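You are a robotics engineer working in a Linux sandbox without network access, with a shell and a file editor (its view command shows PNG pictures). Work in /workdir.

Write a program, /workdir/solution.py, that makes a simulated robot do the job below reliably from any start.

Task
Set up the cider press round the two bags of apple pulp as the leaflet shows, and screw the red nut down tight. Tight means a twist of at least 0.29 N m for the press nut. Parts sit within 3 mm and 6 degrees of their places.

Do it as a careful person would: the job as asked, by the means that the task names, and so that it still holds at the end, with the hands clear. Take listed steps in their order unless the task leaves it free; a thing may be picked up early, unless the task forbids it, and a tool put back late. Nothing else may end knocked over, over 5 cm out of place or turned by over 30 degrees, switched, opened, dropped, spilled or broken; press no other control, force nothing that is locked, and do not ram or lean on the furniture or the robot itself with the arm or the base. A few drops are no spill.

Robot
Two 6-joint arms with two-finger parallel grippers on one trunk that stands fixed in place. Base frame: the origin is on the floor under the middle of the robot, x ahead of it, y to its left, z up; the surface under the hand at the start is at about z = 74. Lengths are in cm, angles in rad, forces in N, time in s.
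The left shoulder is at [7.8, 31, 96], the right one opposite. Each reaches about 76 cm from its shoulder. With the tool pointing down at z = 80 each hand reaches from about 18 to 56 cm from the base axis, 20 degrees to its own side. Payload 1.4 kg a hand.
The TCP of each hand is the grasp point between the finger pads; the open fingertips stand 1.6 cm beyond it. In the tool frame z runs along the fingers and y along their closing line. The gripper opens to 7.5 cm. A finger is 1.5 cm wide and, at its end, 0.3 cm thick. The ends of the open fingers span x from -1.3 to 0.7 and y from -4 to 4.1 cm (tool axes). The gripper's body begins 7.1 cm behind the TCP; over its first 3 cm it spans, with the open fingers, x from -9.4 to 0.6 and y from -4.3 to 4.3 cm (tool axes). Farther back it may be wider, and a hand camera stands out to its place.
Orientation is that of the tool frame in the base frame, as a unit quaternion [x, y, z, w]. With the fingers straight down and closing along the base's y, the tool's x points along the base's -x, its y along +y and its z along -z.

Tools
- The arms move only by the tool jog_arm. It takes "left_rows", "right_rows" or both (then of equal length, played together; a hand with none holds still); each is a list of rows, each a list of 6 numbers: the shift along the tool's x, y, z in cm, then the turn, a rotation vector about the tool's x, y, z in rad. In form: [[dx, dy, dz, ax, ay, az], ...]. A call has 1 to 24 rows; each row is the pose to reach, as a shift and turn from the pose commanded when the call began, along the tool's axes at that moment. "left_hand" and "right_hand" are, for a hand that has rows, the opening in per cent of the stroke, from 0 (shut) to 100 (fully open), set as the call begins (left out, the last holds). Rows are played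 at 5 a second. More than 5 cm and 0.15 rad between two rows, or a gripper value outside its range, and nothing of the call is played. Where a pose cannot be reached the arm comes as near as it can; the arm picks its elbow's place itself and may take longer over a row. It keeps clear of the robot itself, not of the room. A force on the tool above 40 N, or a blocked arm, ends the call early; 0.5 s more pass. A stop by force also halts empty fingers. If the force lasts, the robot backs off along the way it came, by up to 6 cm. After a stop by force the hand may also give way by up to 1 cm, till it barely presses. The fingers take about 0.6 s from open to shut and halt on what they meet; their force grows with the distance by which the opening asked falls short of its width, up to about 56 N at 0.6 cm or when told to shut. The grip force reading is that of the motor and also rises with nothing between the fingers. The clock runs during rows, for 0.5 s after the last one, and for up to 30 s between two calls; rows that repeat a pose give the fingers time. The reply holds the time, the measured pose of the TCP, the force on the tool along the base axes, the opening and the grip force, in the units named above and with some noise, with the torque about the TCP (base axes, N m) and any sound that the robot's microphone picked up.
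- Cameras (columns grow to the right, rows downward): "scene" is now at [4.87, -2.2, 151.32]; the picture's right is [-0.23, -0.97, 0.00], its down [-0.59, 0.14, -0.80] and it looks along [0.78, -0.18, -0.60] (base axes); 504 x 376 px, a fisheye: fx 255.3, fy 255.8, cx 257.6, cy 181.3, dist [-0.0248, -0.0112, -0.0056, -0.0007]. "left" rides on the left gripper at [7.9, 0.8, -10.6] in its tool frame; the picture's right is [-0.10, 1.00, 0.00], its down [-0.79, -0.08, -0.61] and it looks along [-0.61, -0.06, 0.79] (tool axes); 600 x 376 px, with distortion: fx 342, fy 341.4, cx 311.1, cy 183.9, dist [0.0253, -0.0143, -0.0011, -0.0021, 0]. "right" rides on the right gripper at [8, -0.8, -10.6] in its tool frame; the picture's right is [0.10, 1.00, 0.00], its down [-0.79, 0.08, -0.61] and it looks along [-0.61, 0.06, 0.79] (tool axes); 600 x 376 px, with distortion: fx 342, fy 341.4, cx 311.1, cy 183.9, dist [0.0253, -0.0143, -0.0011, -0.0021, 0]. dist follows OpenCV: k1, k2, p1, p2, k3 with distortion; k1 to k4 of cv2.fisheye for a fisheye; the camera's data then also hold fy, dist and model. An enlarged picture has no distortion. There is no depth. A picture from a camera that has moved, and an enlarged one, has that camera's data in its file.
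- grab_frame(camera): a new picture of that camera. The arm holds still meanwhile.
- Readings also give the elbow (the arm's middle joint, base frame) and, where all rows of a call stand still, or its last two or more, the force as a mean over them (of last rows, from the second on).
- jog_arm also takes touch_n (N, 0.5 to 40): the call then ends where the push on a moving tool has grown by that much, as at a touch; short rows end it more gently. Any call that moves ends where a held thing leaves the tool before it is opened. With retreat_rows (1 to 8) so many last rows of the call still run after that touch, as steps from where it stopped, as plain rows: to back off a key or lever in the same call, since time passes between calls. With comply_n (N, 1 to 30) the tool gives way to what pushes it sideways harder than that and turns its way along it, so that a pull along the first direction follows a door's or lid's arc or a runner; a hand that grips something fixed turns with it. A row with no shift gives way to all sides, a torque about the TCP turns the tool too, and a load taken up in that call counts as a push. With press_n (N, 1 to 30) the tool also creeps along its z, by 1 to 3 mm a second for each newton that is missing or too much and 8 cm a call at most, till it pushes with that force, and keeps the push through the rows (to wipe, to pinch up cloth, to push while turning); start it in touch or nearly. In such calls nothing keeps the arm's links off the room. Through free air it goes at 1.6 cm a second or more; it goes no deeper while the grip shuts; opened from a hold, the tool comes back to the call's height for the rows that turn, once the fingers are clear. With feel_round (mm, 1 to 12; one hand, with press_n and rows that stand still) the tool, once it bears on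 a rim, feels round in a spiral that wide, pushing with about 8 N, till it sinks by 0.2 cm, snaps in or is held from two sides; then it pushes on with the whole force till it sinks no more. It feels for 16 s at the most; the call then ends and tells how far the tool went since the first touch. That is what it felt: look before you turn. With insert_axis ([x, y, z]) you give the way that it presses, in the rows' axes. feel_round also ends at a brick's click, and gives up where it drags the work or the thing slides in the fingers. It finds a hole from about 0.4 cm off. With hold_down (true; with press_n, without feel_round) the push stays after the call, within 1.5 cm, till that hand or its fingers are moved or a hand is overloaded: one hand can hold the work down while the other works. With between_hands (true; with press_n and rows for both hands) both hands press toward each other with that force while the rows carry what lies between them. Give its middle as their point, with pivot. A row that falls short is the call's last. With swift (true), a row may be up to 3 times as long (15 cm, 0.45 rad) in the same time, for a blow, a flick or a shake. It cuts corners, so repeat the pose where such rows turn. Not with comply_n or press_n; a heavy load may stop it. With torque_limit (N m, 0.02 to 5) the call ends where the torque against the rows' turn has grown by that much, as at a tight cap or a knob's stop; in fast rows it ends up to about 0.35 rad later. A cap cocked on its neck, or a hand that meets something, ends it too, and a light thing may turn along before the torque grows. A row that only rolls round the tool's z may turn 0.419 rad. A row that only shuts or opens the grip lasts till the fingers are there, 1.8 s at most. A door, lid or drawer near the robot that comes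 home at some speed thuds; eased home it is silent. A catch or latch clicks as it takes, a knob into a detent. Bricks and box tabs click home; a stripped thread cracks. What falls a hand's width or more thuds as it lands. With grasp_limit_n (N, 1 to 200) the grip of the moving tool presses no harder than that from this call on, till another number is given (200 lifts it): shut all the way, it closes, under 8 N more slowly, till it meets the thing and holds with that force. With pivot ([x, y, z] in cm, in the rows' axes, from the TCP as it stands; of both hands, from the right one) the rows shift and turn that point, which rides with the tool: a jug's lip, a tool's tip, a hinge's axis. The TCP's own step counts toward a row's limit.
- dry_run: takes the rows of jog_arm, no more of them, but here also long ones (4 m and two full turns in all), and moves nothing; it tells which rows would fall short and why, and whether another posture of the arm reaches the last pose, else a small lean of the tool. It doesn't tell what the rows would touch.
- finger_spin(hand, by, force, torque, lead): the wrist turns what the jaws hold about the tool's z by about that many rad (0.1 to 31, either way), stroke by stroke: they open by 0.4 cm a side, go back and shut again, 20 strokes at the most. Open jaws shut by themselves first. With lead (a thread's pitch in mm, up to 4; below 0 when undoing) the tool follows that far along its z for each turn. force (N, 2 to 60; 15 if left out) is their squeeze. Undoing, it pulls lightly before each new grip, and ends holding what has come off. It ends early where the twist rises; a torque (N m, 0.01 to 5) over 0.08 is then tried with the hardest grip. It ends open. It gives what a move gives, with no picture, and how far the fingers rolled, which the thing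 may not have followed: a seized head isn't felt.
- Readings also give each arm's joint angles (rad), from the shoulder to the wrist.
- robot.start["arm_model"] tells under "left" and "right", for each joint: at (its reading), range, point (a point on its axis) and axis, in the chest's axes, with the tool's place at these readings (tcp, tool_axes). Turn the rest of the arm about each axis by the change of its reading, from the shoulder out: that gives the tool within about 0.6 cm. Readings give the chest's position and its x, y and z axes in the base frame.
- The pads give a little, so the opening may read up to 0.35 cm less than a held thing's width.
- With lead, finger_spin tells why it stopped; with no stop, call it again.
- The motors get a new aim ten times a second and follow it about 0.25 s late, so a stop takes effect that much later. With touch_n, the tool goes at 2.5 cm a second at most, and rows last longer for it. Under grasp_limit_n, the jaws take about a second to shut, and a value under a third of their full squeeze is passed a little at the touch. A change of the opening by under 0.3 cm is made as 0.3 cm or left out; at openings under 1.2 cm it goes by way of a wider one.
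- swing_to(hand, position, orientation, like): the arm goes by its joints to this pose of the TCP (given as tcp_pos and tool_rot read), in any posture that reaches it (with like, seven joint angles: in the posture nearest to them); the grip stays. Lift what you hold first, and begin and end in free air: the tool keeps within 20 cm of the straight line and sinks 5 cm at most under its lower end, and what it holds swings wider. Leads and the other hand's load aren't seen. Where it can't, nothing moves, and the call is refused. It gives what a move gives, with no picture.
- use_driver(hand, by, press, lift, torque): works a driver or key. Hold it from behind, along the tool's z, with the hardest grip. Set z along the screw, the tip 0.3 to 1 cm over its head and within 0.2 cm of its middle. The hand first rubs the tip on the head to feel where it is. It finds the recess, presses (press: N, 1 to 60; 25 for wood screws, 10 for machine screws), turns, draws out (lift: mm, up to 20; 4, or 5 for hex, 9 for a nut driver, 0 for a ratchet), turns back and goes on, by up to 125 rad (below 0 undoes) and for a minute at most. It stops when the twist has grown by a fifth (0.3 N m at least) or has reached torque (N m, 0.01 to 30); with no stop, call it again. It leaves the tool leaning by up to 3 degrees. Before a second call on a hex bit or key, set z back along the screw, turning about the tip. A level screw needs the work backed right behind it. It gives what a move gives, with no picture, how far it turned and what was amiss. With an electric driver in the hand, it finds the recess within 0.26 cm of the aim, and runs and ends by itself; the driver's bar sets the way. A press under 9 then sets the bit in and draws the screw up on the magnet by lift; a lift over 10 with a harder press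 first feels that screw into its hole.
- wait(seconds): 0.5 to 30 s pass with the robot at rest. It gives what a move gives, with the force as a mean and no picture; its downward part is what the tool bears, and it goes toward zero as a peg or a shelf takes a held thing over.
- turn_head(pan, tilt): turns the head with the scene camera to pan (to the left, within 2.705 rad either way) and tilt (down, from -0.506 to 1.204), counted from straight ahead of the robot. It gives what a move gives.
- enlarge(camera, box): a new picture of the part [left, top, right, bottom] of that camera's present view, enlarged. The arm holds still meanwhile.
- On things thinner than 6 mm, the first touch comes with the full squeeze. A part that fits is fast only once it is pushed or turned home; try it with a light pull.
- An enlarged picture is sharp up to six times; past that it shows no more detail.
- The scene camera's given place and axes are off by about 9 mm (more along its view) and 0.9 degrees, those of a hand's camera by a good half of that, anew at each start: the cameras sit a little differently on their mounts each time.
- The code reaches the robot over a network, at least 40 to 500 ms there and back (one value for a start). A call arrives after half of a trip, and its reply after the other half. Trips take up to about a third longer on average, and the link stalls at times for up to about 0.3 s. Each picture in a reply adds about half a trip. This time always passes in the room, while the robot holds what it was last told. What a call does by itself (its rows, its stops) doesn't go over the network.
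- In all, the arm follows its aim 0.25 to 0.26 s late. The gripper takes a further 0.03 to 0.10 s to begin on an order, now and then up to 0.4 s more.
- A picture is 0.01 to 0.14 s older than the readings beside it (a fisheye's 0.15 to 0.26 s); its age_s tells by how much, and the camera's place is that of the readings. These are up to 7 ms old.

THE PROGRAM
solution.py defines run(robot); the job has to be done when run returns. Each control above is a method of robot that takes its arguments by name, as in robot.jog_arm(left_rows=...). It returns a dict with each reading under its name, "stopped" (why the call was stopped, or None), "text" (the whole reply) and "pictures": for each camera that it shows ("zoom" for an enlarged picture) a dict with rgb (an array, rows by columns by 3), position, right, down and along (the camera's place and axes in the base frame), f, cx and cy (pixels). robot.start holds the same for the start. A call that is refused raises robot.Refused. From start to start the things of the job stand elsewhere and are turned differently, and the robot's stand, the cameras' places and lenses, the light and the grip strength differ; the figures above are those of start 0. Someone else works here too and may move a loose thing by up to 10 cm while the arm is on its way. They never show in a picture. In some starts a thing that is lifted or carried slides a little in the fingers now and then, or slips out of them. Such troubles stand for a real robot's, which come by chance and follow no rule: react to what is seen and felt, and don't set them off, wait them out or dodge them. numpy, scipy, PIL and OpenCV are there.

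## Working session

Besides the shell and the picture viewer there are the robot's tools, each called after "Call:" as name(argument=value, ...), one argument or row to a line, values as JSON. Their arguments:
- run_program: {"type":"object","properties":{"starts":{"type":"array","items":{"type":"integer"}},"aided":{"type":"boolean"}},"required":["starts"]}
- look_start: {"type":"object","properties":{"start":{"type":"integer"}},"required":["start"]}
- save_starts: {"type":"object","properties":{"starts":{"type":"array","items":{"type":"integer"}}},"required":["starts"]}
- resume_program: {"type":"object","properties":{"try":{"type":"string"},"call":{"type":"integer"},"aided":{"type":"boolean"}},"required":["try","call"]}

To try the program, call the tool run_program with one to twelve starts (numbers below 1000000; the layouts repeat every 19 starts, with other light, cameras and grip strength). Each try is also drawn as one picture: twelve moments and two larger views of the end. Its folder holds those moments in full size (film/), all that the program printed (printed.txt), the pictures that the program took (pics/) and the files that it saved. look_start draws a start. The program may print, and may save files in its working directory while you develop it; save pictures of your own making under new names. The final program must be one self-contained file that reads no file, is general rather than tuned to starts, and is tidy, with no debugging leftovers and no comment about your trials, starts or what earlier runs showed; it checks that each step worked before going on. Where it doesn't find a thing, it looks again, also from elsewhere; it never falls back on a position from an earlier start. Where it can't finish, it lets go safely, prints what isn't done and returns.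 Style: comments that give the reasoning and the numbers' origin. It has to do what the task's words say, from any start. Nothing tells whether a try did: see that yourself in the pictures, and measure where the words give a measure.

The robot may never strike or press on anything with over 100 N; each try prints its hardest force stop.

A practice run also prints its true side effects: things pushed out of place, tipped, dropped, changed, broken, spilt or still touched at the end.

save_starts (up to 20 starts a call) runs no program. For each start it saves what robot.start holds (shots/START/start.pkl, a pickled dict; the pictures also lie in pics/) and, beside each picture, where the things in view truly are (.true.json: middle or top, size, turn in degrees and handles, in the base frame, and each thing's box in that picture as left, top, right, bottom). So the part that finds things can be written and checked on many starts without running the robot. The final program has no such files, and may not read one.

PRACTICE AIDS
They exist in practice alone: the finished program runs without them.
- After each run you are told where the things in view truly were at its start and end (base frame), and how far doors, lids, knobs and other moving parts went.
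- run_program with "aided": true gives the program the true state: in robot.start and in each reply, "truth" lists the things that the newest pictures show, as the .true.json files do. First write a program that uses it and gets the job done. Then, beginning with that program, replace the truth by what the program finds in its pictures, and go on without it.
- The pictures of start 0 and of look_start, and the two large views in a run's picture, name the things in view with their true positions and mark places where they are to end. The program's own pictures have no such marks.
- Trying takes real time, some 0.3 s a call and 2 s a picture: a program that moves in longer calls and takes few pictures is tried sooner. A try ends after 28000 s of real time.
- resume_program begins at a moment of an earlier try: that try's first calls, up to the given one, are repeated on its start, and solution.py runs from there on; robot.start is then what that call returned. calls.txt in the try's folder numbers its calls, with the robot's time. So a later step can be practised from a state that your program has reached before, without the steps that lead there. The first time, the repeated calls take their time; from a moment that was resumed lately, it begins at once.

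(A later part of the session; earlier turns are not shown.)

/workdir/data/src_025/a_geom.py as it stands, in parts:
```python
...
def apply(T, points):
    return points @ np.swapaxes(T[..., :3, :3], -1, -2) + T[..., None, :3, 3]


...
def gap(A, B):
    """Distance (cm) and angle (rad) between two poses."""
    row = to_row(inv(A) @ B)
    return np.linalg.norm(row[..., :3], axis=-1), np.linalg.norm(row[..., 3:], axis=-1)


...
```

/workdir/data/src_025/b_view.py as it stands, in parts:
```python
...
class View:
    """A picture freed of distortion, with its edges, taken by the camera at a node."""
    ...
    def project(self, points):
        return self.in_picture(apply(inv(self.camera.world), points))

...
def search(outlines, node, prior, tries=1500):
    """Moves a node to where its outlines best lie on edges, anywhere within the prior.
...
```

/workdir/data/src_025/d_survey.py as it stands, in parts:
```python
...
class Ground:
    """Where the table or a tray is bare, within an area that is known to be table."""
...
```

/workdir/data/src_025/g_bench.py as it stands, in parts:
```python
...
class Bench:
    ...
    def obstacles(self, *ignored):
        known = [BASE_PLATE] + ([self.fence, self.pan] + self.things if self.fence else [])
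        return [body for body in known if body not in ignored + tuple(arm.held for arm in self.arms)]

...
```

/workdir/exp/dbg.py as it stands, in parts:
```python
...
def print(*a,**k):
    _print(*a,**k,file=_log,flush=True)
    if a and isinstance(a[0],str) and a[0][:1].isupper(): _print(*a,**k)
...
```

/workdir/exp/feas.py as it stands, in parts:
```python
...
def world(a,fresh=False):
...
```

View /tmp/m.jpg

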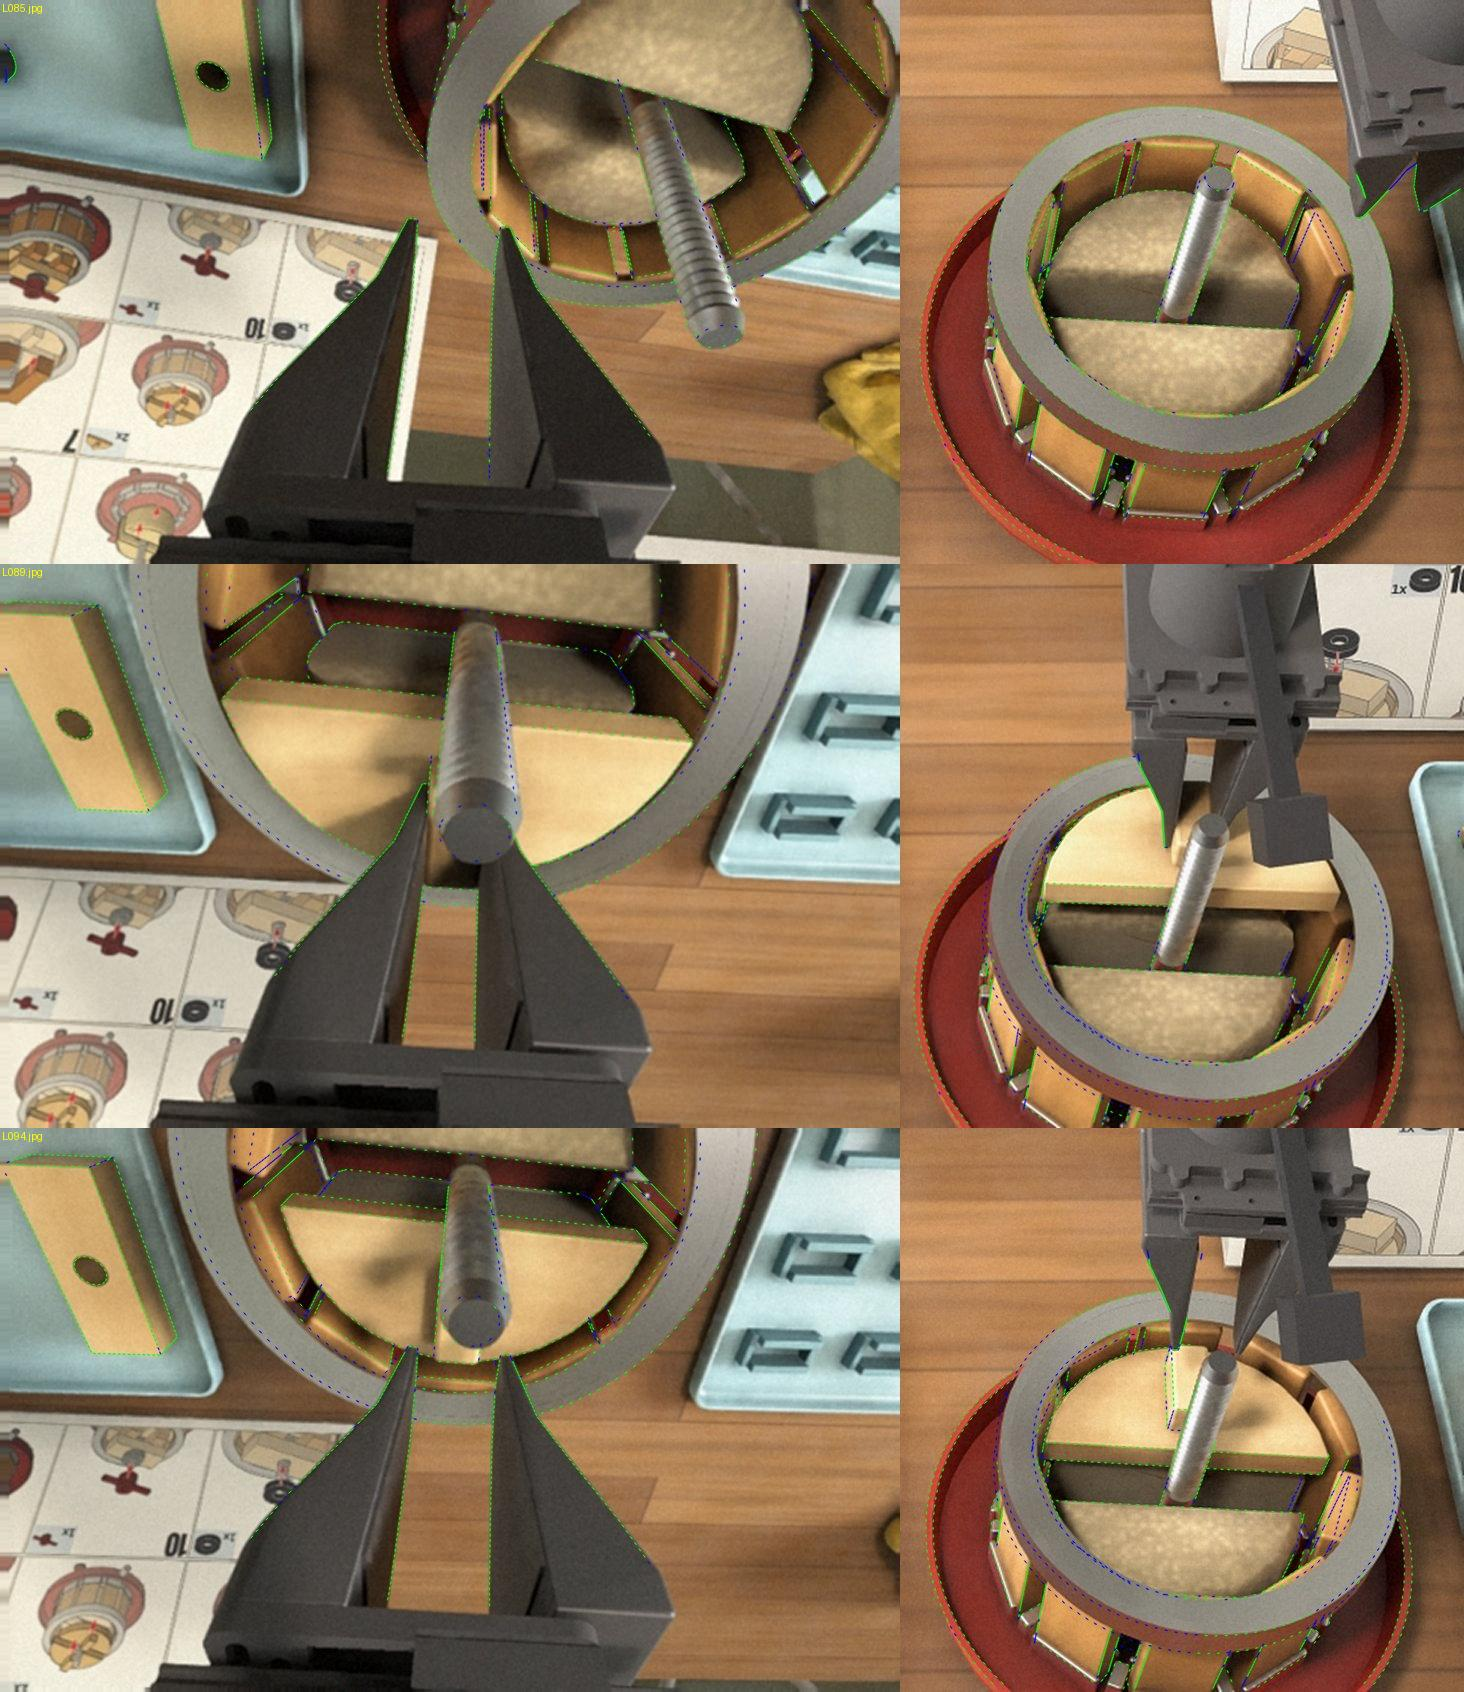

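View /workdir/runs/025_start47/film.png

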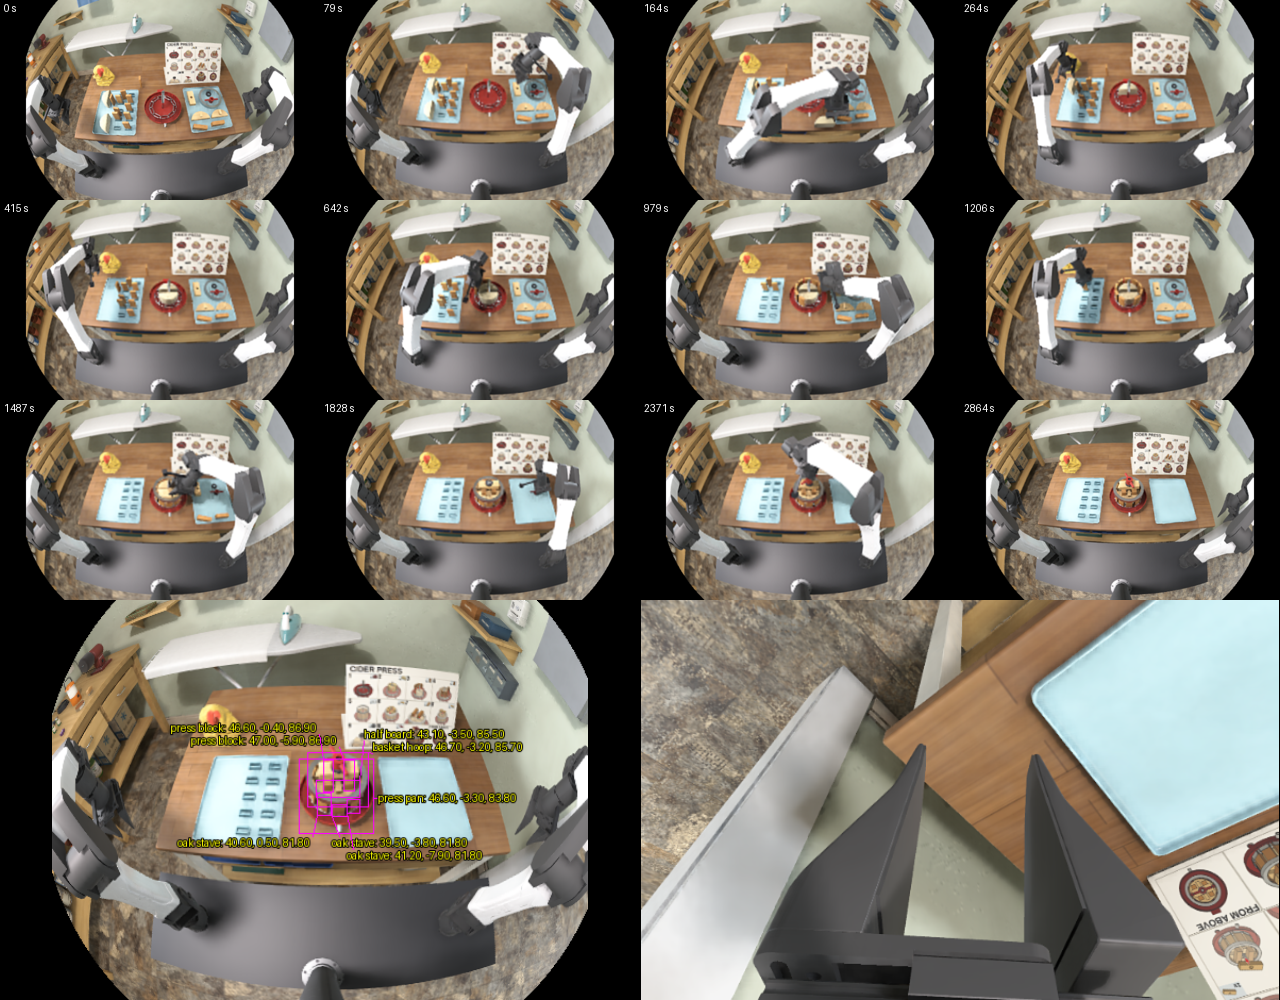

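```bash
cd /workdir; ls runs/025_start47/film; tail -5 runs/025_start47/calls.txt | cut -c1-200; head -c 1500 shots/4/pics/000_scene.true.json; ls shots/4 shots/4/pics; ls runs/025_start47/pics | tail -5
```

```text
00_0s.png
01_79s.png
02_164s.png
03_264s.png
04_415s.png
05_642s.png
06_979s.png
07_1206s.png
08_1487s.png
09_1828s.png
10_2371s.png
11_2864s.png
1532 2853.3 s jog_arm
1533 2855.0 s jog_arm
1534 2858.8 s jog_arm
1535 2862.6 s jog_arm
1536 2863.6 s swing_to
{"time_s": 0.0, "things": [{"name": "press pan", "centre": [37.0, -4.5, 83.8], "size": [22.4, 26.0, 19.7], "yaw": -90.0, "tilt": 0, "foot_top_z": [74.0, 93.7], "box": [281, 219, 358, 300]}, {"name": "oak stave", "centre": [35.2, 34.0, 78.9], "size": [3.5, 1.2, 9.0], "yaw": -93.0, "tilt": 0, "foot_top_z": [74.4, 83.4], "box": [191, 216, 207, 237]}, {"name": "oak stave", "centre": [22.2, 20.7, 78.9], "size": [3.5, 1.2, 9.0], "yaw": 83.0, "tilt": 0, "foot_top_z": [74.4, 83.4], "box": [213, 267, 229, 285]}, {"name": "oak stave", "centre": [34.1, 29.3, 78.9], "size": [3.5, 1.2, 9.0], "yaw": -163.0, "tilt": 0, "foot_top_z": [74.4, 83.4], "box": [205, 221, 215, 245]}, {"name": "oak stave", "centre": [42.2, 19.9, 78.9], "size": [3.5, 1.2, 9.0], "yaw": 8.0, "tilt": 0, "foot_top_z": [74.4, 83.4]}, {"name": "oak stave", "centre": [46.7, 22.7, 78.9], "size": [3.5, 1.2, 9.0], "yaw": -99.0, "tilt": 0, "foot_top_z": [74.4, 83.4]}, {"name": "oak stave", "centre": [25.5, 16.0, 78.9], "size": [3.5, 1.2, 9.0], "yaw": -90.0, "tilt": 0, "foot_top_z": [74.4, 83.4], "box": [234, 263, 249, 280]}, {"name": "oak stave", "centre": [33.4, 18.6, 78.9], "size": [3.5, 1.2, 9.0], "yaw": 135.0, "tilt": 0, "foot_top_z": [74.4, 83.4], "box": [235, 236, 248, 256]}, {"name": "oak stave", "centre": [37.5, 16.0, 78.9], "size": [3.5, 1.2, 9.0],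 "yaw": -90.0, "tilt": 0, "foot_top_z": [74.4, 83.4], "box": [249, 229, 260, 247]}, {"name": "oak stave", "centre": [43.5, 16.0, 78.9], "size": [3.5, 1.2, 9.0], "yaw": -90.0,shots/4:
pics
start.pkl

shots/4/pics:
000_left.json
000_left.png
000_left.true.json
000_right.json
000_right.png
000_right.true.json
000_scene.json
000_scene.png
000_scene.true.json
982_zoom.png
987_right.json
987_right.png
988_zoom.json
988_zoom.png
```

```bash
cd /workdir; for s in 42 44 46 47 54 55; do echo == $s; grep -a -B1 '  placed' runs/025_start$s/log.txt | grep -av '^--' | paste - - | grep -av stave | sed 's/  */ /g' | cut -c1-120; done
```

```text
== 42
 rests [-0.14 0.05 0.01 -0.73 -0.04 0.14]	 placed bag 0.15 cm 0.7 deg
 rests [-0.07 0. 0.1 0.83 -0.09 0.08]	 placed bag 0.12 cm 0.8 deg
 rests [-0.05 0.21 0.15 0.04 0.21 0.08]	 placed hoop 0.26 cm 0.2 deg
 rests [-0.11 -0. 0.15 0.7 0.38 0.12]	 placed half board 0.19 cm 0.8 deg
 rests [ 0.02 -0.1 0.1 -0.45 -0.07 0.36]	 placed half board 0.14 cm 0.6 deg
 rests [ 0.1 -0.09 0.19 -0.56 0.1 0.26]	 placed block 0.23 cm 0.6 deg
 rests [-0.12 0.08 0.13 0.73 -0.31 0.39]	 placed block 0.19 cm 0.9 deg
 rests [-0.04 -0.09 0.24 -0.14 0.04 -0.18]	 placed drilled block 0.25 cm 0.2 deg
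 rests [-0.06 -0.04 0.32 0.36 -0.14 -0.07]	 placed washer 0.33 cm 0.4 deg
 rests [ 0.06 -0.08 -0.02 -0.14 -0.22 -0.3 ]	 placed nut 0.11 cm 0.3 deg
== 44
 rests [ 0.07 0.12 0.05 -1.04 0.21 -0.61]	 placed bag 0.15 cm 1.2 deg
 rests [ 0.03 -0.14 0.08 0.07 0.02 0.23]	 placed bag 0.17 cm 0.2 deg
 rests [-0.26 0.01 0.02 0.01 -0.02 -0. ]	 placed hoop 0.26 cm 0.0 deg
 rests [ 0.16 0.19 0.08 0.41 0.12 -0.27]	 placed half board 0.26 cm 0.5 deg
 rests [ 0.05 -0.03 0.04 -0.37 0.03 0.06]	 placed half board 0.07 cm 0.4 deg
 rests [-0.29 -0.38 0.17 -0.06 0.2 0.18]	 placed block 0.51 cm 0.3 deg
 rests [-0.02 -0.03 0.12 0.12 0.13 -0.68]	 placed block 0.12 cm 0.7 deg
 rests [-0.06 -0.11 0.2 0.1 0.16 0.68]	 placed drilled block 0.24 cm 0.7 deg
 rests [-0.02 0.02 0.26 -0.22 0.28 0.1 ]	 placed washer 0.26 cm 0.4 deg
 rests [ 0.07 -0.09 -0.11 0.04 -0.14 -0.88]	 placed nut 0.16 cm 0.1 deg
== 46
 rests [-0.19 0.23 0.06 -0.53 -0.15 0.41]	 placed bag 0.31 cm 0.7 deg
 rests [-0.05 -0.17 0.02 1.34 -0.01 1.44]	 placed bag 0.18 cm 2.0 deg
 rests [-0.12 0.05 0.01 0. 0.12 0. ]	 placed hoop 0.13 cm 0.1 deg
 rests [-0.05 0. 0.08 0.66 0.47 0.45]	 placed half board 0.09 cm 0.9 deg
 rests [-0.04 -0.08 0.08 -0.52 -0.02 0.47]	 placed half board 0.12 cm 0.7 deg
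 rests [ 0.03 -0.06 0.13 -0.5 0.02 0.59]	 placed block 0.15 cm 0.8 deg
 rests [ 0.15 0.01 0.09 0.33 -0.02 -0.04]	 placed block 0.18 cm 0.3 deg
 rests [-0.14 0.13 0.17 -0.24 -0.01 0.17]	 placed drilled block 0.25 cm 0.3 deg
 rests [ 0.02 -0.1 0.26 0. -0.2 0. ]	 placed washer 0.28 cm 0.2 deg
 rests [-0.03 -0.06 -0.11 -0.27 0.35 0.72]	 placed nut 0.13 cm 0.4 deg
== 47
 rests [-0.09 0.22 0.02 -0.99 -0.24 -0.1 ]	 placed bag 0.24 cm 1.0 deg
 rests [-0.06 -0.17 0.04 1.68 -0.06 0.21]	 placed bag 0.19 cm 1.7 deg
 rests [-0.12 0.01 0.06 0.28 0.26 0.11]	 placed hoop 0.14 cm 0.4 deg
 rests [ 0.01 0.23 0.16 0.35 0.32 -0.15]	 placed half board 0.28 cm 0.5 deg
 rests [-0.03 0.02 0.12 -0.21 -0.06 0.38]	 placed half board 0.13 cm 0.4 deg
 rests [-0.17 0.21 0.14 0.4 0.44 -0.96]	 placed block 0.30 cm 1.1 deg
 rests [ 0.03 -0.16 0.15 -0.49 -0. -0.6 ]	 placed block 0.22 cm 0.8 deg
 rests [ 0.03 -0.01 0.16 0.05 -0.38 -0.12]	 placed drilled block 0.16 cm 0.4 deg
 rests [-0.09 -0.02 0.24 0.05 -0.18 0.03]	 placed washer 0.26 cm 0.2 deg
 rests [ 0.06 -0.09 -0.12 -0.06 -0.3 -0.78]	 placed nut 0.16 cm 0.3 deg
== 54
 rests [-0.07 0.23 0.01 -0.8 0.3 -0.55]	 placed bag 0.24 cm 1.0 deg
 rests [-0.11 -0.1 0.09 0.26 -0.15 0.1 ]	 placed bag 0.17 cm 0.3 deg
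 rests [-0.08 0.11 0.08 0.15 0.35 -0. ]	 placed hoop 0.16 cm 0.4 deg
 rests [ 0.09 -0.1 0.11 0.24 0.06 0.13]	 placed half board 0.17 cm 0.3 deg
 rests [-0.1 -0.09 0.08 -0.31 -0.42 0.52]	 placed half board 0.16 cm 0.7 deg
 rests [ 0.02 0.05 0.13 0.39 0.08 -1.09]	 placed block 0.14 cm 1.2 deg
 rests [-0.03 -0.04 0.14 -0.63 0.15 0.36]	 placed block 0.15 cm 0.7 deg
 rests [-0.05 -0.07 0.19 -0.17 0.26 0.42]	 placed drilled block 0.21 cm 0.5 deg
 rests [-0.01 -0.04 0.25 -0.16 0.34 0.06]	 placed washer 0.26 cm 0.4 deg
 rests [ 0.07 -0.11 -0.05 0.24 0.18 0.53]	 placed nut 0.14 cm 0.3 deg
== 55
 rests [ 0.09 0.28 0.02 -0.94 0. -2.03]	 placed bag 0.30 cm 2.3 deg
 rests [-0.13 -0.17 0.01 1.16 0.34 0.22]	 placed bag 0.22 cm 1.2 deg
 rests [ 0.13 -0.01 0.04 0.12 0.06 -0. ]	 placed hoop 0.14 cm 0.1 deg
 rests [0.09 0.18 0.07 0.54 0.47 0.24]	 placed half board 0.22 cm 0.8 deg
 rests [ 0.18 -0.06 0.05 -0.06 0.13 0. ]	 placed half board 0.19 cm 0.1 deg
 rests [-0.14 -0.14 0.08 -0.55 0.04 0.77]	 placed block 0.22 cm 0.9 deg
 rests [-0.12 0.06 0.09 0.62 -0.34 3.41]	 placed block 0.16 cm 3.5 deg
 rests [-0.12 -0.02 0.19 -0.15 0.17 -0.26]	 placed drilled block 0.23 cm 0.3 deg
 rests [-0.09 0.01 0.22 -0.19 0.4 0.05]	 placed washer 0.24 cm 0.4 deg
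 rests [-0.01 -0.18 0.01 -0.29 0.28 0.73]	 placed nut 0.18 cm 0.4 deg
```

```bash
cd /workdir; awk '/state.*fill bag/{p=1} /state.*fill stave/{exit} p' runs/025_start47/log.txt | cut -c1-190 | sed 's/  */ /g'
```

```text
== state 33 fill bag real 174 cpu 35
plan bag left 0.9 [36.23 32.04 77.65] -> [ 30.28 -12.18 77.25] False
 L8 c38 t110 l 1.00 0.87 hand [-0.15 -0.08 -0.01 0.2 0.05 -0.07] bag [-0.06 -0.01 0.09 -0. 0.01 0.6 ] [0.14 0.1 0.12]
 L9 c40 t113 l 0.89 0.75 hand [ 0.09 -0.08 -0.06 0.16 -0.03 0.02] bag [ 0.05 0.05 -0.06 0.24 0.14 -0.07] [0.1 0.08 0.1 ]
 gripped 4.79 of 4.85 lean 12 [-0.02 0. 0.04 0. 0.49 0. ]
 L10 c51 t135 l 0.82 0.86 hand [ 0.32 -0.01 0.14 -0.02 0.4 -0.19] bag [ 0.05 0.03 -0.03 0.2 0.12 -0.15] [0.02 0.01 0.03]
 L11 c55 t139 l 0.89 0.85 hand [-0.07 0.07 -0.08 -0.09 -0.06 -0.03] bag [-0. 0.01 0.01 0.21 0.11 0.03] [0.02 0.01 0.03]
 0.63 0.59 lag -0.04 [0.03 0.07] [-2. 1.9 -3.3] 
 0.38 0.50 lag 0.12 [0.03 0.11] [-0.3 0.5 -2.2] 
 0.13 0.26 lag 0.13 [ 0.09 -0. ] [-0.2 0.3 -2.3] 
 -0.12 -0.02 lag 0.10 [-0.02 -0.12] [-0.2 0.7 -2.2] 
 -0.37 -0.02 lag 0.35 [0.1 0.01] [-1.6 2.6 -0.8] 
 -0.62 -0.05 lag 0.57 [ 0.06 -0.02] [-3.8 6.5 0.1] 
 lower -> -0.05 (end -0.70 entry -inf) [ 0.06 -0.02 0.05 -0.41 -0.35 0.26] [-3.8 6.5 0.1]
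 L12 c67 t156 l 0.96 0.88 hand [-0.09 -0.11 0. 0.02 0.02 0.13] bag [ 0.07 -0.16 0.03 -0.44 0.36 -0.43] [0.03 0.03 0.07]
 rests [ 0.07 -0.16 0.03 -0.44 0.36 -0.43]
plan bag right 3.5 [ 30.12 -12.25 77.28] -> [49.7 -3.39 80.55] True
 L13 c73 t178 r 1.00 0.91 hand [-0.08 0.13 0.03 0.21 -0.27 0.07] bag [ 0.07 -0.01 -0. -0. 0.02 -0.31] [0.08 0.06 0.08]
 L14 c75 t181 r 0.98 0.95 hand [-0.01 0.02 -0.04 0.02 -0.05 0.09] bag [-0. -0. -0.01 0.01 0.02 0.13] [0.06 0.06 0.08]
 gripped 4.51 of 4.30 lean 24 [-0.02 0. 0.01 0. 0.1 0. ]
 L15 c87 t208 r 0.86 0.87 hand [-0.16 0.1 0.09 0.1 -0.36 0.13] bag [ 0.04 -0.12 0.02 -0.73 -0.54 0.06] [0.03 0.02 0.04]
 L16 c94 t218 r 0.93 0.85 hand [ 0.03 -0.07 0. 0.07 0.04 -0.14] bag [-0. -0.01 0.01 -0.23 -0.3 -0.27] [0.03 0.02 0.04]
 0.37 0.48 lag 0.11 [-0. -0.02] [-1.6 0.1 -1.9] 
 0.12 0.44 lag 0.32 [-0.04 -0.01] [-0.6 -0.1 -1.7] 
 -0.13 0.16 lag 0.29 [-0.08 -0.03] [ 0.3 0.6 -2.2] 
 -0.38 0.07 lag 0.45 [-0.07 -0.04] [ 0.4 -0.4 -0.5] 
 -0.63 0.06 lag 0.69 [-0.08 -0.03] [-0.8 -0.2 -0.4] 
 -0.88 0.06 lag 0.95 [-0.06 -0.05] [ 0.8 -0.2 0. ] 
 lower -> 0.06 (end -0.10 entry -inf) [-0.06 -0.05 -0.06 -0.02 -0.23 0.14] [ 0.8 -0.2 0. ]
 L17 c107 t236 r 0.98 0.91 hand [ 0.11 -0.03 0.02 0.14 -0.07 -0.09] bag [-0.09 0.22 0.02 -1. -0.25 -0.1 ] [0.03 0.02 0.04]
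 rests [-0.09 0.22 0.02 -0.99 -0.24 -0.1 ]
 placed bag 0.24 cm 1.0 deg
== state 107 fill bag real 351 cpu 62
plan bag left 3.8 [54.4 34. 77.65] -> [ 30.28 -11.18 77.25] False
 L18 c121 t265 l 1.00 0.83 hand [-0.1 -0.07 -0.02 0.03 0. -0.01] bag [-0.02 -0.12 0.02 0. 0.02 0.54] [0.14 0.1 0.13]
 L19 c123 t268 l 0.96 0.69 hand [ 0.04 0. -0.01 0.06 -0.03 0.07] bag [-0.02 0.04 0.02 0.02 0.06 0.07] [0.1 0.08 0.1 ]
 gripped 4.45 of 4.30 lean 12 [-0.04 0. -0.08 0. 0.19 0. ]
 L20 c136 t294 l 0.90 0.85 hand [ 0.06 0.08 -0.09 -0.09 0.07 -0.05] bag [-0.07 -0.1 -0.01 -0.15 0.01 0.23] [0.05 0.01 0.03]
 L21 c139 t297 l 0.92 0.85 hand [ 0.02 -0.01 0.01 0.04 0.02 -0.03] bag [-0.01 0. 0.01 0.04 0.19 -0.03] [0.04 0.01 0.03]
 0.73 0.68 lag -0.05 [ 0.02 -0.15] [-1.6 1.2 -1.9] 
 0.48 0.48 lag -0.00 [0.05 0.05] [ 1.6 -4.8 -2.7] 
 0.23 0.26 lag 0.03 [-0.02 -0.02] [-0.9 0.6 -2.7] 
 -0.02 0.17 lag 0.20 [0.02 0.08] [ 3.4 -5. -2.2] 
 -0.27 0.13 lag 0.40 [0. 0.06] [0.1 0.4 0.2] 
 -0.52 0.10 lag 0.62 [-0.06 0.03] [ 0.8 -1.9 2.4] 
 lower -> 0.10 (end -0.70 entry -inf) [-0.06 0.03 -0.1 -0.52 -0.36 -0.13] [ 0.8 -1.9 2.4]
 L22 c151 t313 l 1.00 0.88 hand [-0.13 -0.11 0.03 -0.02 0.08 0.07] bag [ 0.11 -0. 0.09 -0.62 0.13 0.89] [0.03 0.03 0.07]
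 rests [ 0.11 -0. 0.09 -0.61 0.13 0.88]
plan bag right 4.2 [ 30.28 -11.29 77.34] -> [42.93 -3.83 80.55] True
 L23 c158 t338 r 0.98 0.90 hand [-0.09 -0.11 0.06 0.19 -0.08 0.19] bag [ 0.13 0.03 0.02 0.05 -0.01 0.3 ] [0.08 0.06 0.09]
 L24 c160 t341 r 0.98 0.93 hand [-0.09 0.06 -0. 0. -0.12 -0.11] bag [ 0.02 -0. 0.03 0.02 -0.07 -0.03] [0.07 0.05 0.08]
 gripped 4.42 of 4.30 lean 12 [ 0.02 0. -0.07 0. 0.48 0. ]
 L25 c173 t367 r 0.91 0.82 hand [-0.12 0.05 0. 0.11 -0.13 -0.01] bag [ 0.09 0.03 0.01 2.86 0. -0.69] [0.03 0.02 0.04]
 L26 c178 t374 r 0.91 0.79 hand [ 0.1 -0.03 0.06 0.12 -0.08 -0.04] bag [ 0.02 -0.01 -0.01 -0.05 0.23 -0.21] [0.03 0.02 0.04]
 0.29 0.49 lag 0.20 [-0.05 0.05] [-0.9 -1.2 -2.8] 
 0.04 0.27 lag 0.23 [-0.04 0.03] [ 0.3 0.5 -2.2] 
 -0.21 0.08 lag 0.29 [-0.03 -0.03] [-0.4 -1.9 -0.4] 
 -0.46 0.09 lag 0.55 [-0.07 0.02] [-0.6 -0.1 0.9] 
 -0.71 0.05 lag 0.76 [-0.1 0.09] [-0.7 -1.4 0.7] 
 lower -> 0.05 (end -0.10 entry -inf) [-0.1 0.09 -0.05 0.02 -0.51 0.04] [-0.7 -1.4 0.7]
 L27 c191 t392 r 1.00 0.88 hand [ 0.09 -0.04 0.01 -0.02 0. -0.17] bag [-0.06 -0.17 0.04 1.69 -0.06 0.21] [0.03 0.02 0.04]
 rests [-0.06 -0.17 0.04 1.68 -0.06 0.21]
 placed bag 0.19 cm 1.7 deg
```

```bash
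cd /workdir; awk '/state.*fill block/{p=1} /state.*fill drilled/{exit} p' runs/025_start44/log.txt | cut -c1-190 | sed 's/  */ /g'; awk '/state.*fill block/{p=1} /state.*fill drilled/{exit} p' runs/025_start47/log.txt | cut -c1-190 | sed 's/  */ /g' | head -18
```

```text
== state 1010 fill block real 2115 cpu 210
plan block left 5.0 [ 29.92 -15.28 75.9 ] -> [43.33 8.02 86.75] True
 L111 c1020 t1865 l 0.98 0.83 hand [ 0.06 -0.01 -0.03 -0.07 0.02 0.02] block [-0. -0.16 -0.07 0.05 0.11 0.07] [0.08 0.13 0.11]
 L112 c1022 t1868 l 0.80 0.83 hand [ 0. 0.09 -0.02 -0.15 0.02 -0.01] block [-0.03 0.02 0.02 0.08 0.17 0.06] [0.07 0.11 0.08]
 gripped 2.32 of 2.40 lean 36 [-0.04 0. -0.11 0. 0.08 0. ]
 L113 c1036 t1894 l 0.83 0.78 hand [-0.01 0.07 -0.03 0.13 -0.14 -0.09] block [ 0.04 0.04 0.09 0.38 -0.11 0.17] [0.02 0.06 0.03]
 L114 c1045 t1907 l 0.87 0.82 hand [ 0.09 -0.15 -0.04 0.11 -0.08 0.03] block [0.01 0.05 0.01 0.07 0.05 0.3 ] [0.03 0.07 0.03]
 0.38 0.46 lag 0.07 [-0.09 -0.05] [-0.5 1.4 0.3] 
 0.13 0.28 lag 0.15 [-0.18 0.01] [-0.8 -0.3 0.6] 
 -0.12 0.23 lag 0.35 [-0.17 0.06] [ 0. -1.9 2. ] 
 -0.37 0.20 lag 0.57 [-0.23 0.14] [0.5 0.7 1.6] 
 -0.62 0.22 lag 0.84 [-0.39 0.27] [-0.2 -1.1 1.3] 
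 lower -> 0.22 (end -0.10 entry -inf) [-0.39 0.28 -0.22 0.26 0.77 -0.05] [-0.2 -1.1 1.3]
 L115 c1057 t1924 l 0.80 0.76 hand [-0.03 0.08 -0.01 0.01 -0.09 -0.03] block [-0.29 -0.38 0.17 -0.06 0.21 0.18] [0.02 0.05 0.05]
 rests [-0.29 -0.38 0.17 -0.06 0.2 0.18]
 placed block 0.51 cm 0.3 deg
== state 1057 fill block real 2211 cpu 217
plan block left 4.8 [ 29.98 -26.29 75.9 ] -> [43.16 2.39 86.75] True
 L116 c1062 t1938 l 1.00 0.91 hand [ 0.03 0.06 -0.03 -0.12 -0.06 0.02] block [-0.07 -0.17 -0.04 0.12 0.11 -0.13] [0.11 0.13 0.12]
 L117 c1064 t1941 l 0.95 0.95 hand [-0.03 -0.08 -0.01 0.06 -0.09 0.06] block [ 0.13 0.04 -0.05 0.17 -0. 0.16] [0.09 0.11 0.1 ]
 gripped 2.32 of 2.40 lean 36 [-0.05 0. -0.06 0. 0.15 0. ]
 L118 c1076 t1963 l 0.70 0.80 hand [ 0.05 0.01 -0.01 0.04 -0.03 -0.07] block [-0.01 -0.03 0.08 0.06 0.06 -0.01] [0.03 0.09 0.03]
 L119 c1083 t1973 l 0.90 0.83 hand [ 0.07 -0.08 -0.03 0.07 -0.03 0.02] block [ 0.03 0.08 0.01 0.15 -0.14 -0.02] [0.03 0.09 0.03]
 0.25 0.29 lag 0.04 [ 0.01 -0.08] [ 0.6 -0.8 0.5] 
 -0.00 0.24 lag 0.24 [-0.01 0.01] [ 0.4 -0.3 0.8] 
 -0.25 0.27 lag 0.52 [-0.11 0.01] [ 1.7 -3.1 2.9] 
 lower -> 0.27 (end -0.10 entry -inf) [-0.11 0.01 -0.27 0.31 0.78 -0.3 ] [ 1.7 -3.1 2.9]
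 L120 c1096 t1991 l 0.86 0.77 hand [-0. 0.09 0.04 -0.07 -0.01 0. ] block [ 0.02 0.03 0.12 -0.12 -0.13 -0.68] [0.03 0.11 0.05]
 rests [-0.02 -0.03 0.12 0.12 0.13 -0.68]
 placed block 0.12 cm 0.7 deg
== state 865 fill block real 1766 cpu 171
plan block right 5.1 [ 32.17 -24.82 75.9 ] -> [46.56 -6.41 86.75] True
 L98 c870 t1530 r 0.89 0.82 hand [-0.04 -0. -0.1 -0.05 -0.52 0.1 ] block [-0.08 -0.04 0. 0.06 0.01 -0.12] [0.07 0.12 0.07]
 L99 c872 t1533 r 0.96 0.79 hand [ 0.05 -0.04 -0.07 0.11 -0.12 0.14] block [-0.01 -0.05 0.02 0.03 0.03 -0.07] [0.05 0.1 0.06]
 gripped 2.31 of 2.40 lean 36 [ 0.01 0. -0.01 0. -0.01 0. ]
 L100 c883 t1554 r 0.94 0.86 hand [ 0.02 -0.03 -0.05 -0.07 -0.15 0.02] block [-0.01 0.02 0.02 0. 0.03 -0.04] [0.03 0.05 0.03]
 L101 c890 t1563 r 0.94 0.88 hand [ 0. 0.07 0.03 0.1 -0.17 -0.11] block [-0.01 0.02 0.01 0. -0.02 -0.1 ] [0.03 0.06 0.03]
 0.30 0.51 lag 0.21 [ 0. -0.03] [-0.2 -0.6 1.2] 
 0.05 0.34 lag 0.29 [-0.08 -0.04] [0.4 0.7 0.4] 
 -0.20 0.16 lag 0.36 [-0.09 0.04] [-0.5 -1.6 2. ] 
 -0.45 0.19 lag 0.64 [-0.17 -0.07] [0.5 0.6 2.6] 
 -0.70 0.17 lag 0.87 [-0.21 -0.14] [-0.6 -0.1 3.3] 
 lower -> 0.17 (end -0.10 entry -inf) [-0.21 -0.14 -0.16 0.09 0.49 0.21] [-0.6 -0.1 3.3]
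 L102 c903 t1582 r 0.86 0.80 hand [-0.04 -0.08 -0.02 0.33 -0.21 0.02] block [ 0.17 -0.21 0.14 -0.4 -0.44 -0.97] [0.02 0.06 0.05]
 rests [-0.17 0.21 0.14 0.4 0.44 -0.96]
 placed block 0.30 cm 1.1 deg
== state 903 fill block real 1838 cpu 177
plan block right 4.9 [ 33.48 -36.94 75.9 ] -> [46.22 -0.82 86.75] True
```

```bash
cd /workdir; python3 - <<'E'
import re,glob
for f in sorted(glob.glob('runs/02[45]_*/log.txt')):
    L=open(f).read().splitlines(); n=0; out=[]
    for i,l in enumerate(L):
        if 'gripped' in l and i+1<len(L):
            n+=1
            for k in range(1,4):
                if i+k>=len(L): break
                m=re.search(r'L(\d+) .* (\S+) (\S+) hand \[.*?\] ([a-z ]+) \[(.*?)\]',L[i+k])
                if not m: break
                v=list(map(float,m[5].split()))
                if max(map(abs,v[:3]))>0.22 or max(map(abs,v[3:]))>2.5: out.append('L%s %s %s %s'%(m[1],m[2],m[4],v))
    print(f,n); [print('   ',o) for o in out]
E
grep -a -i 'thud\|hear\|sound\|click' runs/0*/log.txt runs/0*/printed.txt | cut -c1-250 | head
```

```text
runs/024_start12/log.txt 20
    L14 0.91 bag [-0.24, -0.07, 0.21, 0.16, 2.45, -0.39]
    L35 0.68 stave [-0.21, -0.01, 0.23, -0.05, 0.88, -0.01]
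runs/024_start17/log.txt 17
runs/024_start6/log.txt 4
    L23 0.84 bag [-0.25, -0.16, -0.9, 1.16, 10.45, -0.24]
    L25 0.90 bag [-0.37, 0.02, -0.65, 0.3, 5.83, 1.12]
runs/025_start40/log.txt 17
    L49 0.88 stave [0.23, -0.05, -0.1, -0.23, -0.24, -0.24]
    L54 0.83 stave [-0.36, -0.04, 0.43, -0.37, 0.36, -0.05]
    L59 0.94 stave [-0.27, 0.01, 0.06, 0.0, -0.02, 0.1]
    L77 0.87 stave [0.27, 0.0, -0.13, 0.22, -0.51, 0.19]
    L99 0.88 half board [-0.4, 0.02, 0.0, 0.48, 14.56, -0.61]
runs/025_start42/log.txt 41
    L30 0.88 stave [-0.23, 0.02, 0.11, 0.28, -0.41, 0.04]
    L35 0.96 stave [-0.16, 0.02, 0.25, 0.4, 0.14, 0.05]
runs/025_start44/log.txt 44
    L25 0.91 bag [0.06, 0.06, -0.04, 2.69, -0.38, -0.01]
    L50 0.81 stave [-0.04, -0.0, -0.36, -0.15, -1.08, 0.21]
    L133 0.84 nut [0.15, 0.01, -0.38, -0.01, 0.45, -0.01]
runs/025_start46/log.txt 41
    L21 0.95 bag [0.11, -0.08, 0.03, 0.56, -0.68, -2.77]
runs/025_start47/log.txt 42
    L25 0.91 bag [0.09, 0.03, 0.01, 2.86, 0.0, -0.69]
    L57 0.77 stave [0.38, -0.02, -0.0, -0.12, -0.28, 0.0]
    L62 0.82 stave [0.31, 0.0, -0.13, 0.05, -0.76, 0.3]
runs/025_start49/log.txt 15
    L51 0.89 stave [-0.5, -0.03, 0.23, -0.07, 0.7, -0.15]
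runs/025_start54/log.txt 41
    L10 0.82 bag [0.0, -0.08, -0.26, -3.72, 2.4, -1.02]
    L35 0.84 stave [-0.32, 0.01, -0.05, -0.03, 0.66, -0.07]
    L85 0.85 half board [0.01, 0.17, -0.27, 4.93, -0.07, 0.11]
runs/025_start55/log.txt 41
    L45 0.96 stave [-0.24, -0.01, 0.16, -0.01, 0.36, 0.09]
    L71 0.94 stave [0.28, 0.01, 0.21, 0.17, 0.76, 0.08]
```

```bash
cd /workdir; cat exp/feas.py; cat data/src.json 2>/dev/null; grep -a '   turn' runs/025_start47/log.txt | tail -12 | sed 's/  */ /g' | cut -c1-120;  grep -a '   turn' runs/025_start44/log.txt | tail -6 | sed 's/  */ /g' | cut -c1-120; df -h /workdir | tail -1; du -sh runs
```

```text
import glob,types
for f in sorted(glob.glob('src/*.py'))+['dev.py']: exec(open(f).read())
import os
SRC={0:19,3:22,4:23,7:26,8:27,9:28,10:29,12:31,13:32,14:33,15:34,16:35,17:36,18:37,1:'runs/020_start1',6:'runs/020_start6'}
SRC.update(json.load(open('data/src.json')) if os.path.exists('data/src.json') else {})
def world(a,fresh=False):
    a=SRC.get(int(a),SRC.get(a))
    if isinstance(a,int): n=a; P=pano(n)[0]
    else: n=int(a.split('start')[-1]); P=run_pano(a)
    rb=types.SimpleNamespace(start=pickle.load(open(f'shots/{n%19}/start.pkl','rb'))); b=Bench(rb)
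    v=View(P,Node(camera_pose(P))); b.eye=v.camera; b.view=v; b.panorama=lambda:v; f=f'data/v{n}.pkl'
    if os.path.exists(f) and not fresh:
        eye,pan,th=pickle.load(open(f,'rb')); b.eye.T=eye; b.pan.T=pan; b.pan.doubt=spread(.04,.1); b.things=[Node(T,kind=KINDS[k]) for k,T in th]
        b.fence=find_fence(v,b.pan,b.things)
        pts=np.vstack([apply(t.world,t.kind.points)[:,:2] for t in [b.pan]+b.things]); b.area=np.array([pts.min(0)-2,pts.max(0)+2]); b.area[0,0]=table_edge(v,b.pan,pts[:,0].min())+1
    else:
        b.survey(); pickle.dump((b.eye.T,b.pan.T,[(KINDS.index(t.kind),t.T) for t in b.things]),open(f,'wb'))
    return n,b
if __name__=='__main__':
  for a in sys.argv[1:]:
    n,b=world(a); t0=time.time(); out=[]; pan=b.pan; x0=pan.T[0,3]
    if way_to_draw(b)>1.5: G=b.ground(); pan.T=shift(-way_to_draw(b))@pan.T
    for step in leaflet_steps(pan):
        for p in sorted(step,key=lambda p:-p.world[0,3]):
            name=p.kind.name[:2]*(p.kind is not STAVE)
            for k in range(3):
                try: t,g,to=plan(b,p,b.loose(p.kind))
                except (Trouble,ValueError): 
                    t=b.loose(p.kind); B=b.obstacles(); G=[all_grips(a,p.kind) for a in b.arms]
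                    out.append(name+':NO[put %s pick %s]'%(np.round([g.plus(put_costs(g,p,B).min(0)).cost for g in G],1),[(x.T[:2,3].round(),np.round([g.plus(pick_costs(g,x,B)).cost for g in G],1)) for x in t]))
                    if t: t[0].parent,t[0].T=pan,p.T
                    break
                turn=put_costs(g,to,b.obstacles(t))[:,0].argmin(); t.parent,t.T=to.base,to.T@to.turns[turn]
                out.append('%s%s%.0f'%(name,g.arm.name[0].upper(),g.cost)+('' if to is p else '>(%.0f,%.0f)'%tuple(to.T[:2,3])))
                if to is p: break
    print(n%19,'pan',round(x0),round(pan.T[0,3]),round(pan.T[1,3]),'edge',round(b.area[0,0]-1),len(b.things),'%.0fs'%(time.time()-t0),' '.join(out).replace('array',''),flush=True)
 turn 0.45 [ 0.14 -0.04 -0.28 -0.01 0. -0.01] [-2.2 -2.7 3.8] [-0.09 -0.2 0.01] None
 turn 0.91 [ 0.2 -0.06 -0.34 -0. 0. -0.02] [-4.1 -3.1 4.8] [-0.05 -0.52 0.09] None
 turn 1.36 [ 0.27 -0.05 -0.34 0. 0. -0.01] [-3.2 -2.3 2.6] [-0.13 0.03 0.05] None
 turn 1.82 [ 0.21 -0.04 -0.36 0. 0.01 -0.01] [-2.5 -1.2 1.8] [-0.12 -0.02 -0.05] None
 turn 2.27 [ 0.15 -0.11 -0.34 0.01 0. -0.01] [-2.1 -1.8 1.7] [-0.34 -0.03 -0.07] None
 turn 0.44 [-0.06 -0.06 -0.33 0. 0.01 -0.02] [-2.3 1.6 1.6] [-0.16 -0.16 0.06] None
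 turn 0.87 [-0.1 -0.08 -0.28 0.01 0.01 -0.02] [-1.8 2.5 2.7] [0.02 0.01 0.06] None
 turn 1.31 [-0.17 -0.11 -0.35 0.01 0. -0.01] [-2.1 1.6 1.1] [ 0.03 0.21 -0.04] None
 turn 1.75 [-0.14 -0.03 -0.35 0.01 0. -0.02] [-0.5 1.2 1.5] [-0.17 0.23 0.01] None
 turn 0.52 [ 0.12 0.02 -0.33 -0. 0. -0.04] [-0.8 -2.1 3. ] [ 0.07 -0.29 0.31] None
 turn 1.05 [ 0.19 -0.01 -0.41 -0. 0.01 -0.39] [1. 0.3 0.2] [0.19 0.3 0.14] stopped in row 6 (right hand): the torque gre
 turn 0.45 [ 0.02 0.03 -0.35 -0. 0.01 -0.44] [-1.1 2. -1.5] [ 0.07 -0.3 -0.02] stopped in row 3 (left hand): the torque 
 turn 2.09 [ 0.4 -0.17 -0.35 -0. -0.02 -0.01] [0.3 0. 0.9] [0.1 0.12 0.03] None
 turn 0.44 [-0.06 0. -0.34 0. 0.01 -0.01] [ 2.9 -1.5 2.1] [0.04 0.08 0.13] None
 turn 0.87 [-0.08 -0.02 -0.35 0. 0.01 -0.02] [1.4 0.1 1.1] [-0.11 -0.09 0.02] None
 turn 1.31 [-0.04 0.11 -0.35 -0. 0.01 0. ] [ 3.7 -1.9 2.3] [-0.06 0. 0. ] None
 turn 1.75 [-0.13 0.09 -0.34 0. 0.01 -0.01] [ 1.2 -1.3 1.8] [-0.18 -0.27 0.15] None
 turn 0.49 [-0.01 0.02 -0.3 0. 0.01 -0.23] [-0.6 1.2 0. ] [ 0.04 -0.13 -0.03] stopped in row 8 (left hand): the torque g
/dev/vda        252G  3.1G   79G   4% /
1.7G	runs
```

```bash
cd /workdir; echo '{"2":"runs/025_start40","5":"runs/023_start5","11":"runs/025_start49"}' > /dev/null
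python3 - <<'E'
s=open('exp/feas.py').read()
s=s.replace("1:'runs/020_start1',","1:'runs/020_start1',2:'runs/025_start40',5:'runs/023_start5',11:'runs/025_start49',")
s=s.replace("if __name__=='__main__':","""def fake_ground(b):
    v0=b.view; home={t:t.world.copy() for t in [b.pan]+b.things}; cache={}
    def ground():
        moved=tuple(t for t in home if gap(home[t],t.world)[0]>0.5)
        if moved not in cache:
            m=np.zeros(v0.size[::-1],np.uint8)
            for t in moved: cv2.fillConvexPoly(m,cv2.convexHull(np.int32(v0.project(apply(home[t],t.kind.points)))),255)
            m=cv2.dilate(m,np.ones((21,21))); small=cv2.inpaint(v0.rgb[::4,::4].copy(),m[::4,::4].copy(),3,cv2.INPAINT_TELEA)
            big=cv2.resize(cv2.GaussianBlur(small,(0,0),2),tuple(v0.size)); rgb=np.where(m[...,None]>0,big,v0.rgb)
            cache.clear(); cache[moved]=View(dict(rgb=rgb,f=v0.f[0],cx=v0.centre[0],cy=v0.centre[1]),v0.camera); cache[moved].floor=v0.floor
        return Ground(cache[moved],b.obstacles(),b.area)
    b.ground=ground
if __name__=='__main__':""").replace("pan=b.pan; x0","fake_ground(b); pan=b.pan; x0").replace("G=b.ground(); pan.T","pan.T")
open('exp/feas.py','w').write(s)
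E
export OMP_NUM_THREADS=1 OPENBLAS_NUM_THREADS=1; (timeout 560 python3 exp/feas.py 11 13 7 0 18 14 15 2 > /tmp/f1.txt 2>&1 &) ; timeout 560 python3 exp/feas.py 1 3 5 10 4 8 12 16 > /tmp/f2.txt 2>&1; sleep 5; cat /tmp/f1.txt /tmp/f2.txt | cut -c1-900
```

```text
1 pan 49 45 0 edge 28 20 74s baL10 baL1>(33,12) baR6 L3 L1 L1 L1 L0 L0>(31,14) R1 L1>(31,13) R1 L9 L8 L6 hoR3 haR9 haR2>(44,-36) haR3 blR5 blR6 drR2 waR4 nuR1
3 pan 56 45 0 edge 31 20 75s baL1>(49,36) baL5 baL6>(36,12) baR8 L2 L1 L1 L1 L1 L1>(34,14) R1 L3 L1 L6 L6 hoR3 haR12 haR2>(46,-25) haR3 blR5 blR6 drR2 waR4 nuR1
<string>:30: RuntimeWarning: invalid value encountered in divide
<string>:30: RuntimeWarning: invalid value encountered in cast
Traceback (most recent call last):
  File "/workdir/exp/feas.py", line 33, in <module>
    n,b=world(a); t0=time.time(); out=[]; fake_ground(b); pan=b.pan; x0=pan.T[0,3]
        ~~~~~^^^
  File "/workdir/exp/feas.py", line 9, in world
    else: n=int(a.split('start')[-1]); P=run_pano(a)
                                         ~~~~~~~~^^^
  File "<string>", line 39, in run_pano
  File "<string>", line 31, in stitch
IndexError: list index out of range
```

```bash
cd /workdir; for r in runs/023_start5 runs/025_start49 runs/025_start40 runs/025_start47; do echo $r; ls $r/pics | sort -n | head -30 | tr '\n' ' '; ls $r/pics | wc -l; done; ls data | tr '\n' ' '
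```

```text
runs/023_start5
000_left.json 000_left.png 000_right.json 000_right.png 000_scene.json 000_scene.png 6
runs/025_start49
000_left.json 000_left.png 000_right.json 000_right.png 000_scene.json 000_scene.png 007_zoom.json 007_zoom.png 008_zoom.json 008_zoom.png 009_zoom.json 009_zoom.png 010_zoom.json 010_zoom.png 011_zoom.json 011_zoom.png 012_zoom.json 012_zoom.png 013_zoom.json 013_zoom.png 014_zoom.json 014_zoom.png 019_left.json 019_left.png 023_left.json 023_left.png 027_left.json 027_left.png 034_right.json 034_right.png 402
runs/025_start40
000_left.json 000_left.png 000_right.json 000_right.png 000_scene.json 000_scene.png 007_zoom.json 007_zoom.png 008_zoom.json 008_zoom.png 009_zoom.json 009_zoom.png 010_zoom.json 010_zoom.png 011_zoom.json 011_zoom.png 012_zoom.json 012_zoom.png 014_zoom.json 014_zoom.png 015_zoom.json 015_zoom.png 021_left.json 021_left.png 025_left.json 025_left.png 029_left.json 029_left.png 036_right.json 036_right.png 424
runs/025_start47
000_left.json 000_left.png 000_right.json 000_right.png 000_scene.json 000_scene.png 007_zoom.json 007_zoom.png 008_zoom.json 008_zoom.png 009_zoom.json 009_zoom.png 010_zoom.json 010_zoom.png 011_zoom.json 011_zoom.png 012_zoom.json 012_zoom.png 013_zoom.json 013_zoom.png 015_zoom.json 015_zoom.png 019_left.json 019_left.png 023_left.json 023_left.png 027_left.json 027_left.png 034_right.json 034_right.png 524
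all.pkl finger.pkl rel.pkl solution_025.py src_025 v1.pkl v19.pkl v22.pkl v26.pkl v29.pkl v31.pkl v32.pkl v35.pkl v36.pkl v37.pkl v49.pkl v6.pkl w19.pkl w22.pkl w23.pkl w26.pkl w27.pkl w28.pkl w29.pkl w31.pkl w32.pkl w33.pkl w34.pkl w35.pkl w36.pkl w37.pkl 
```

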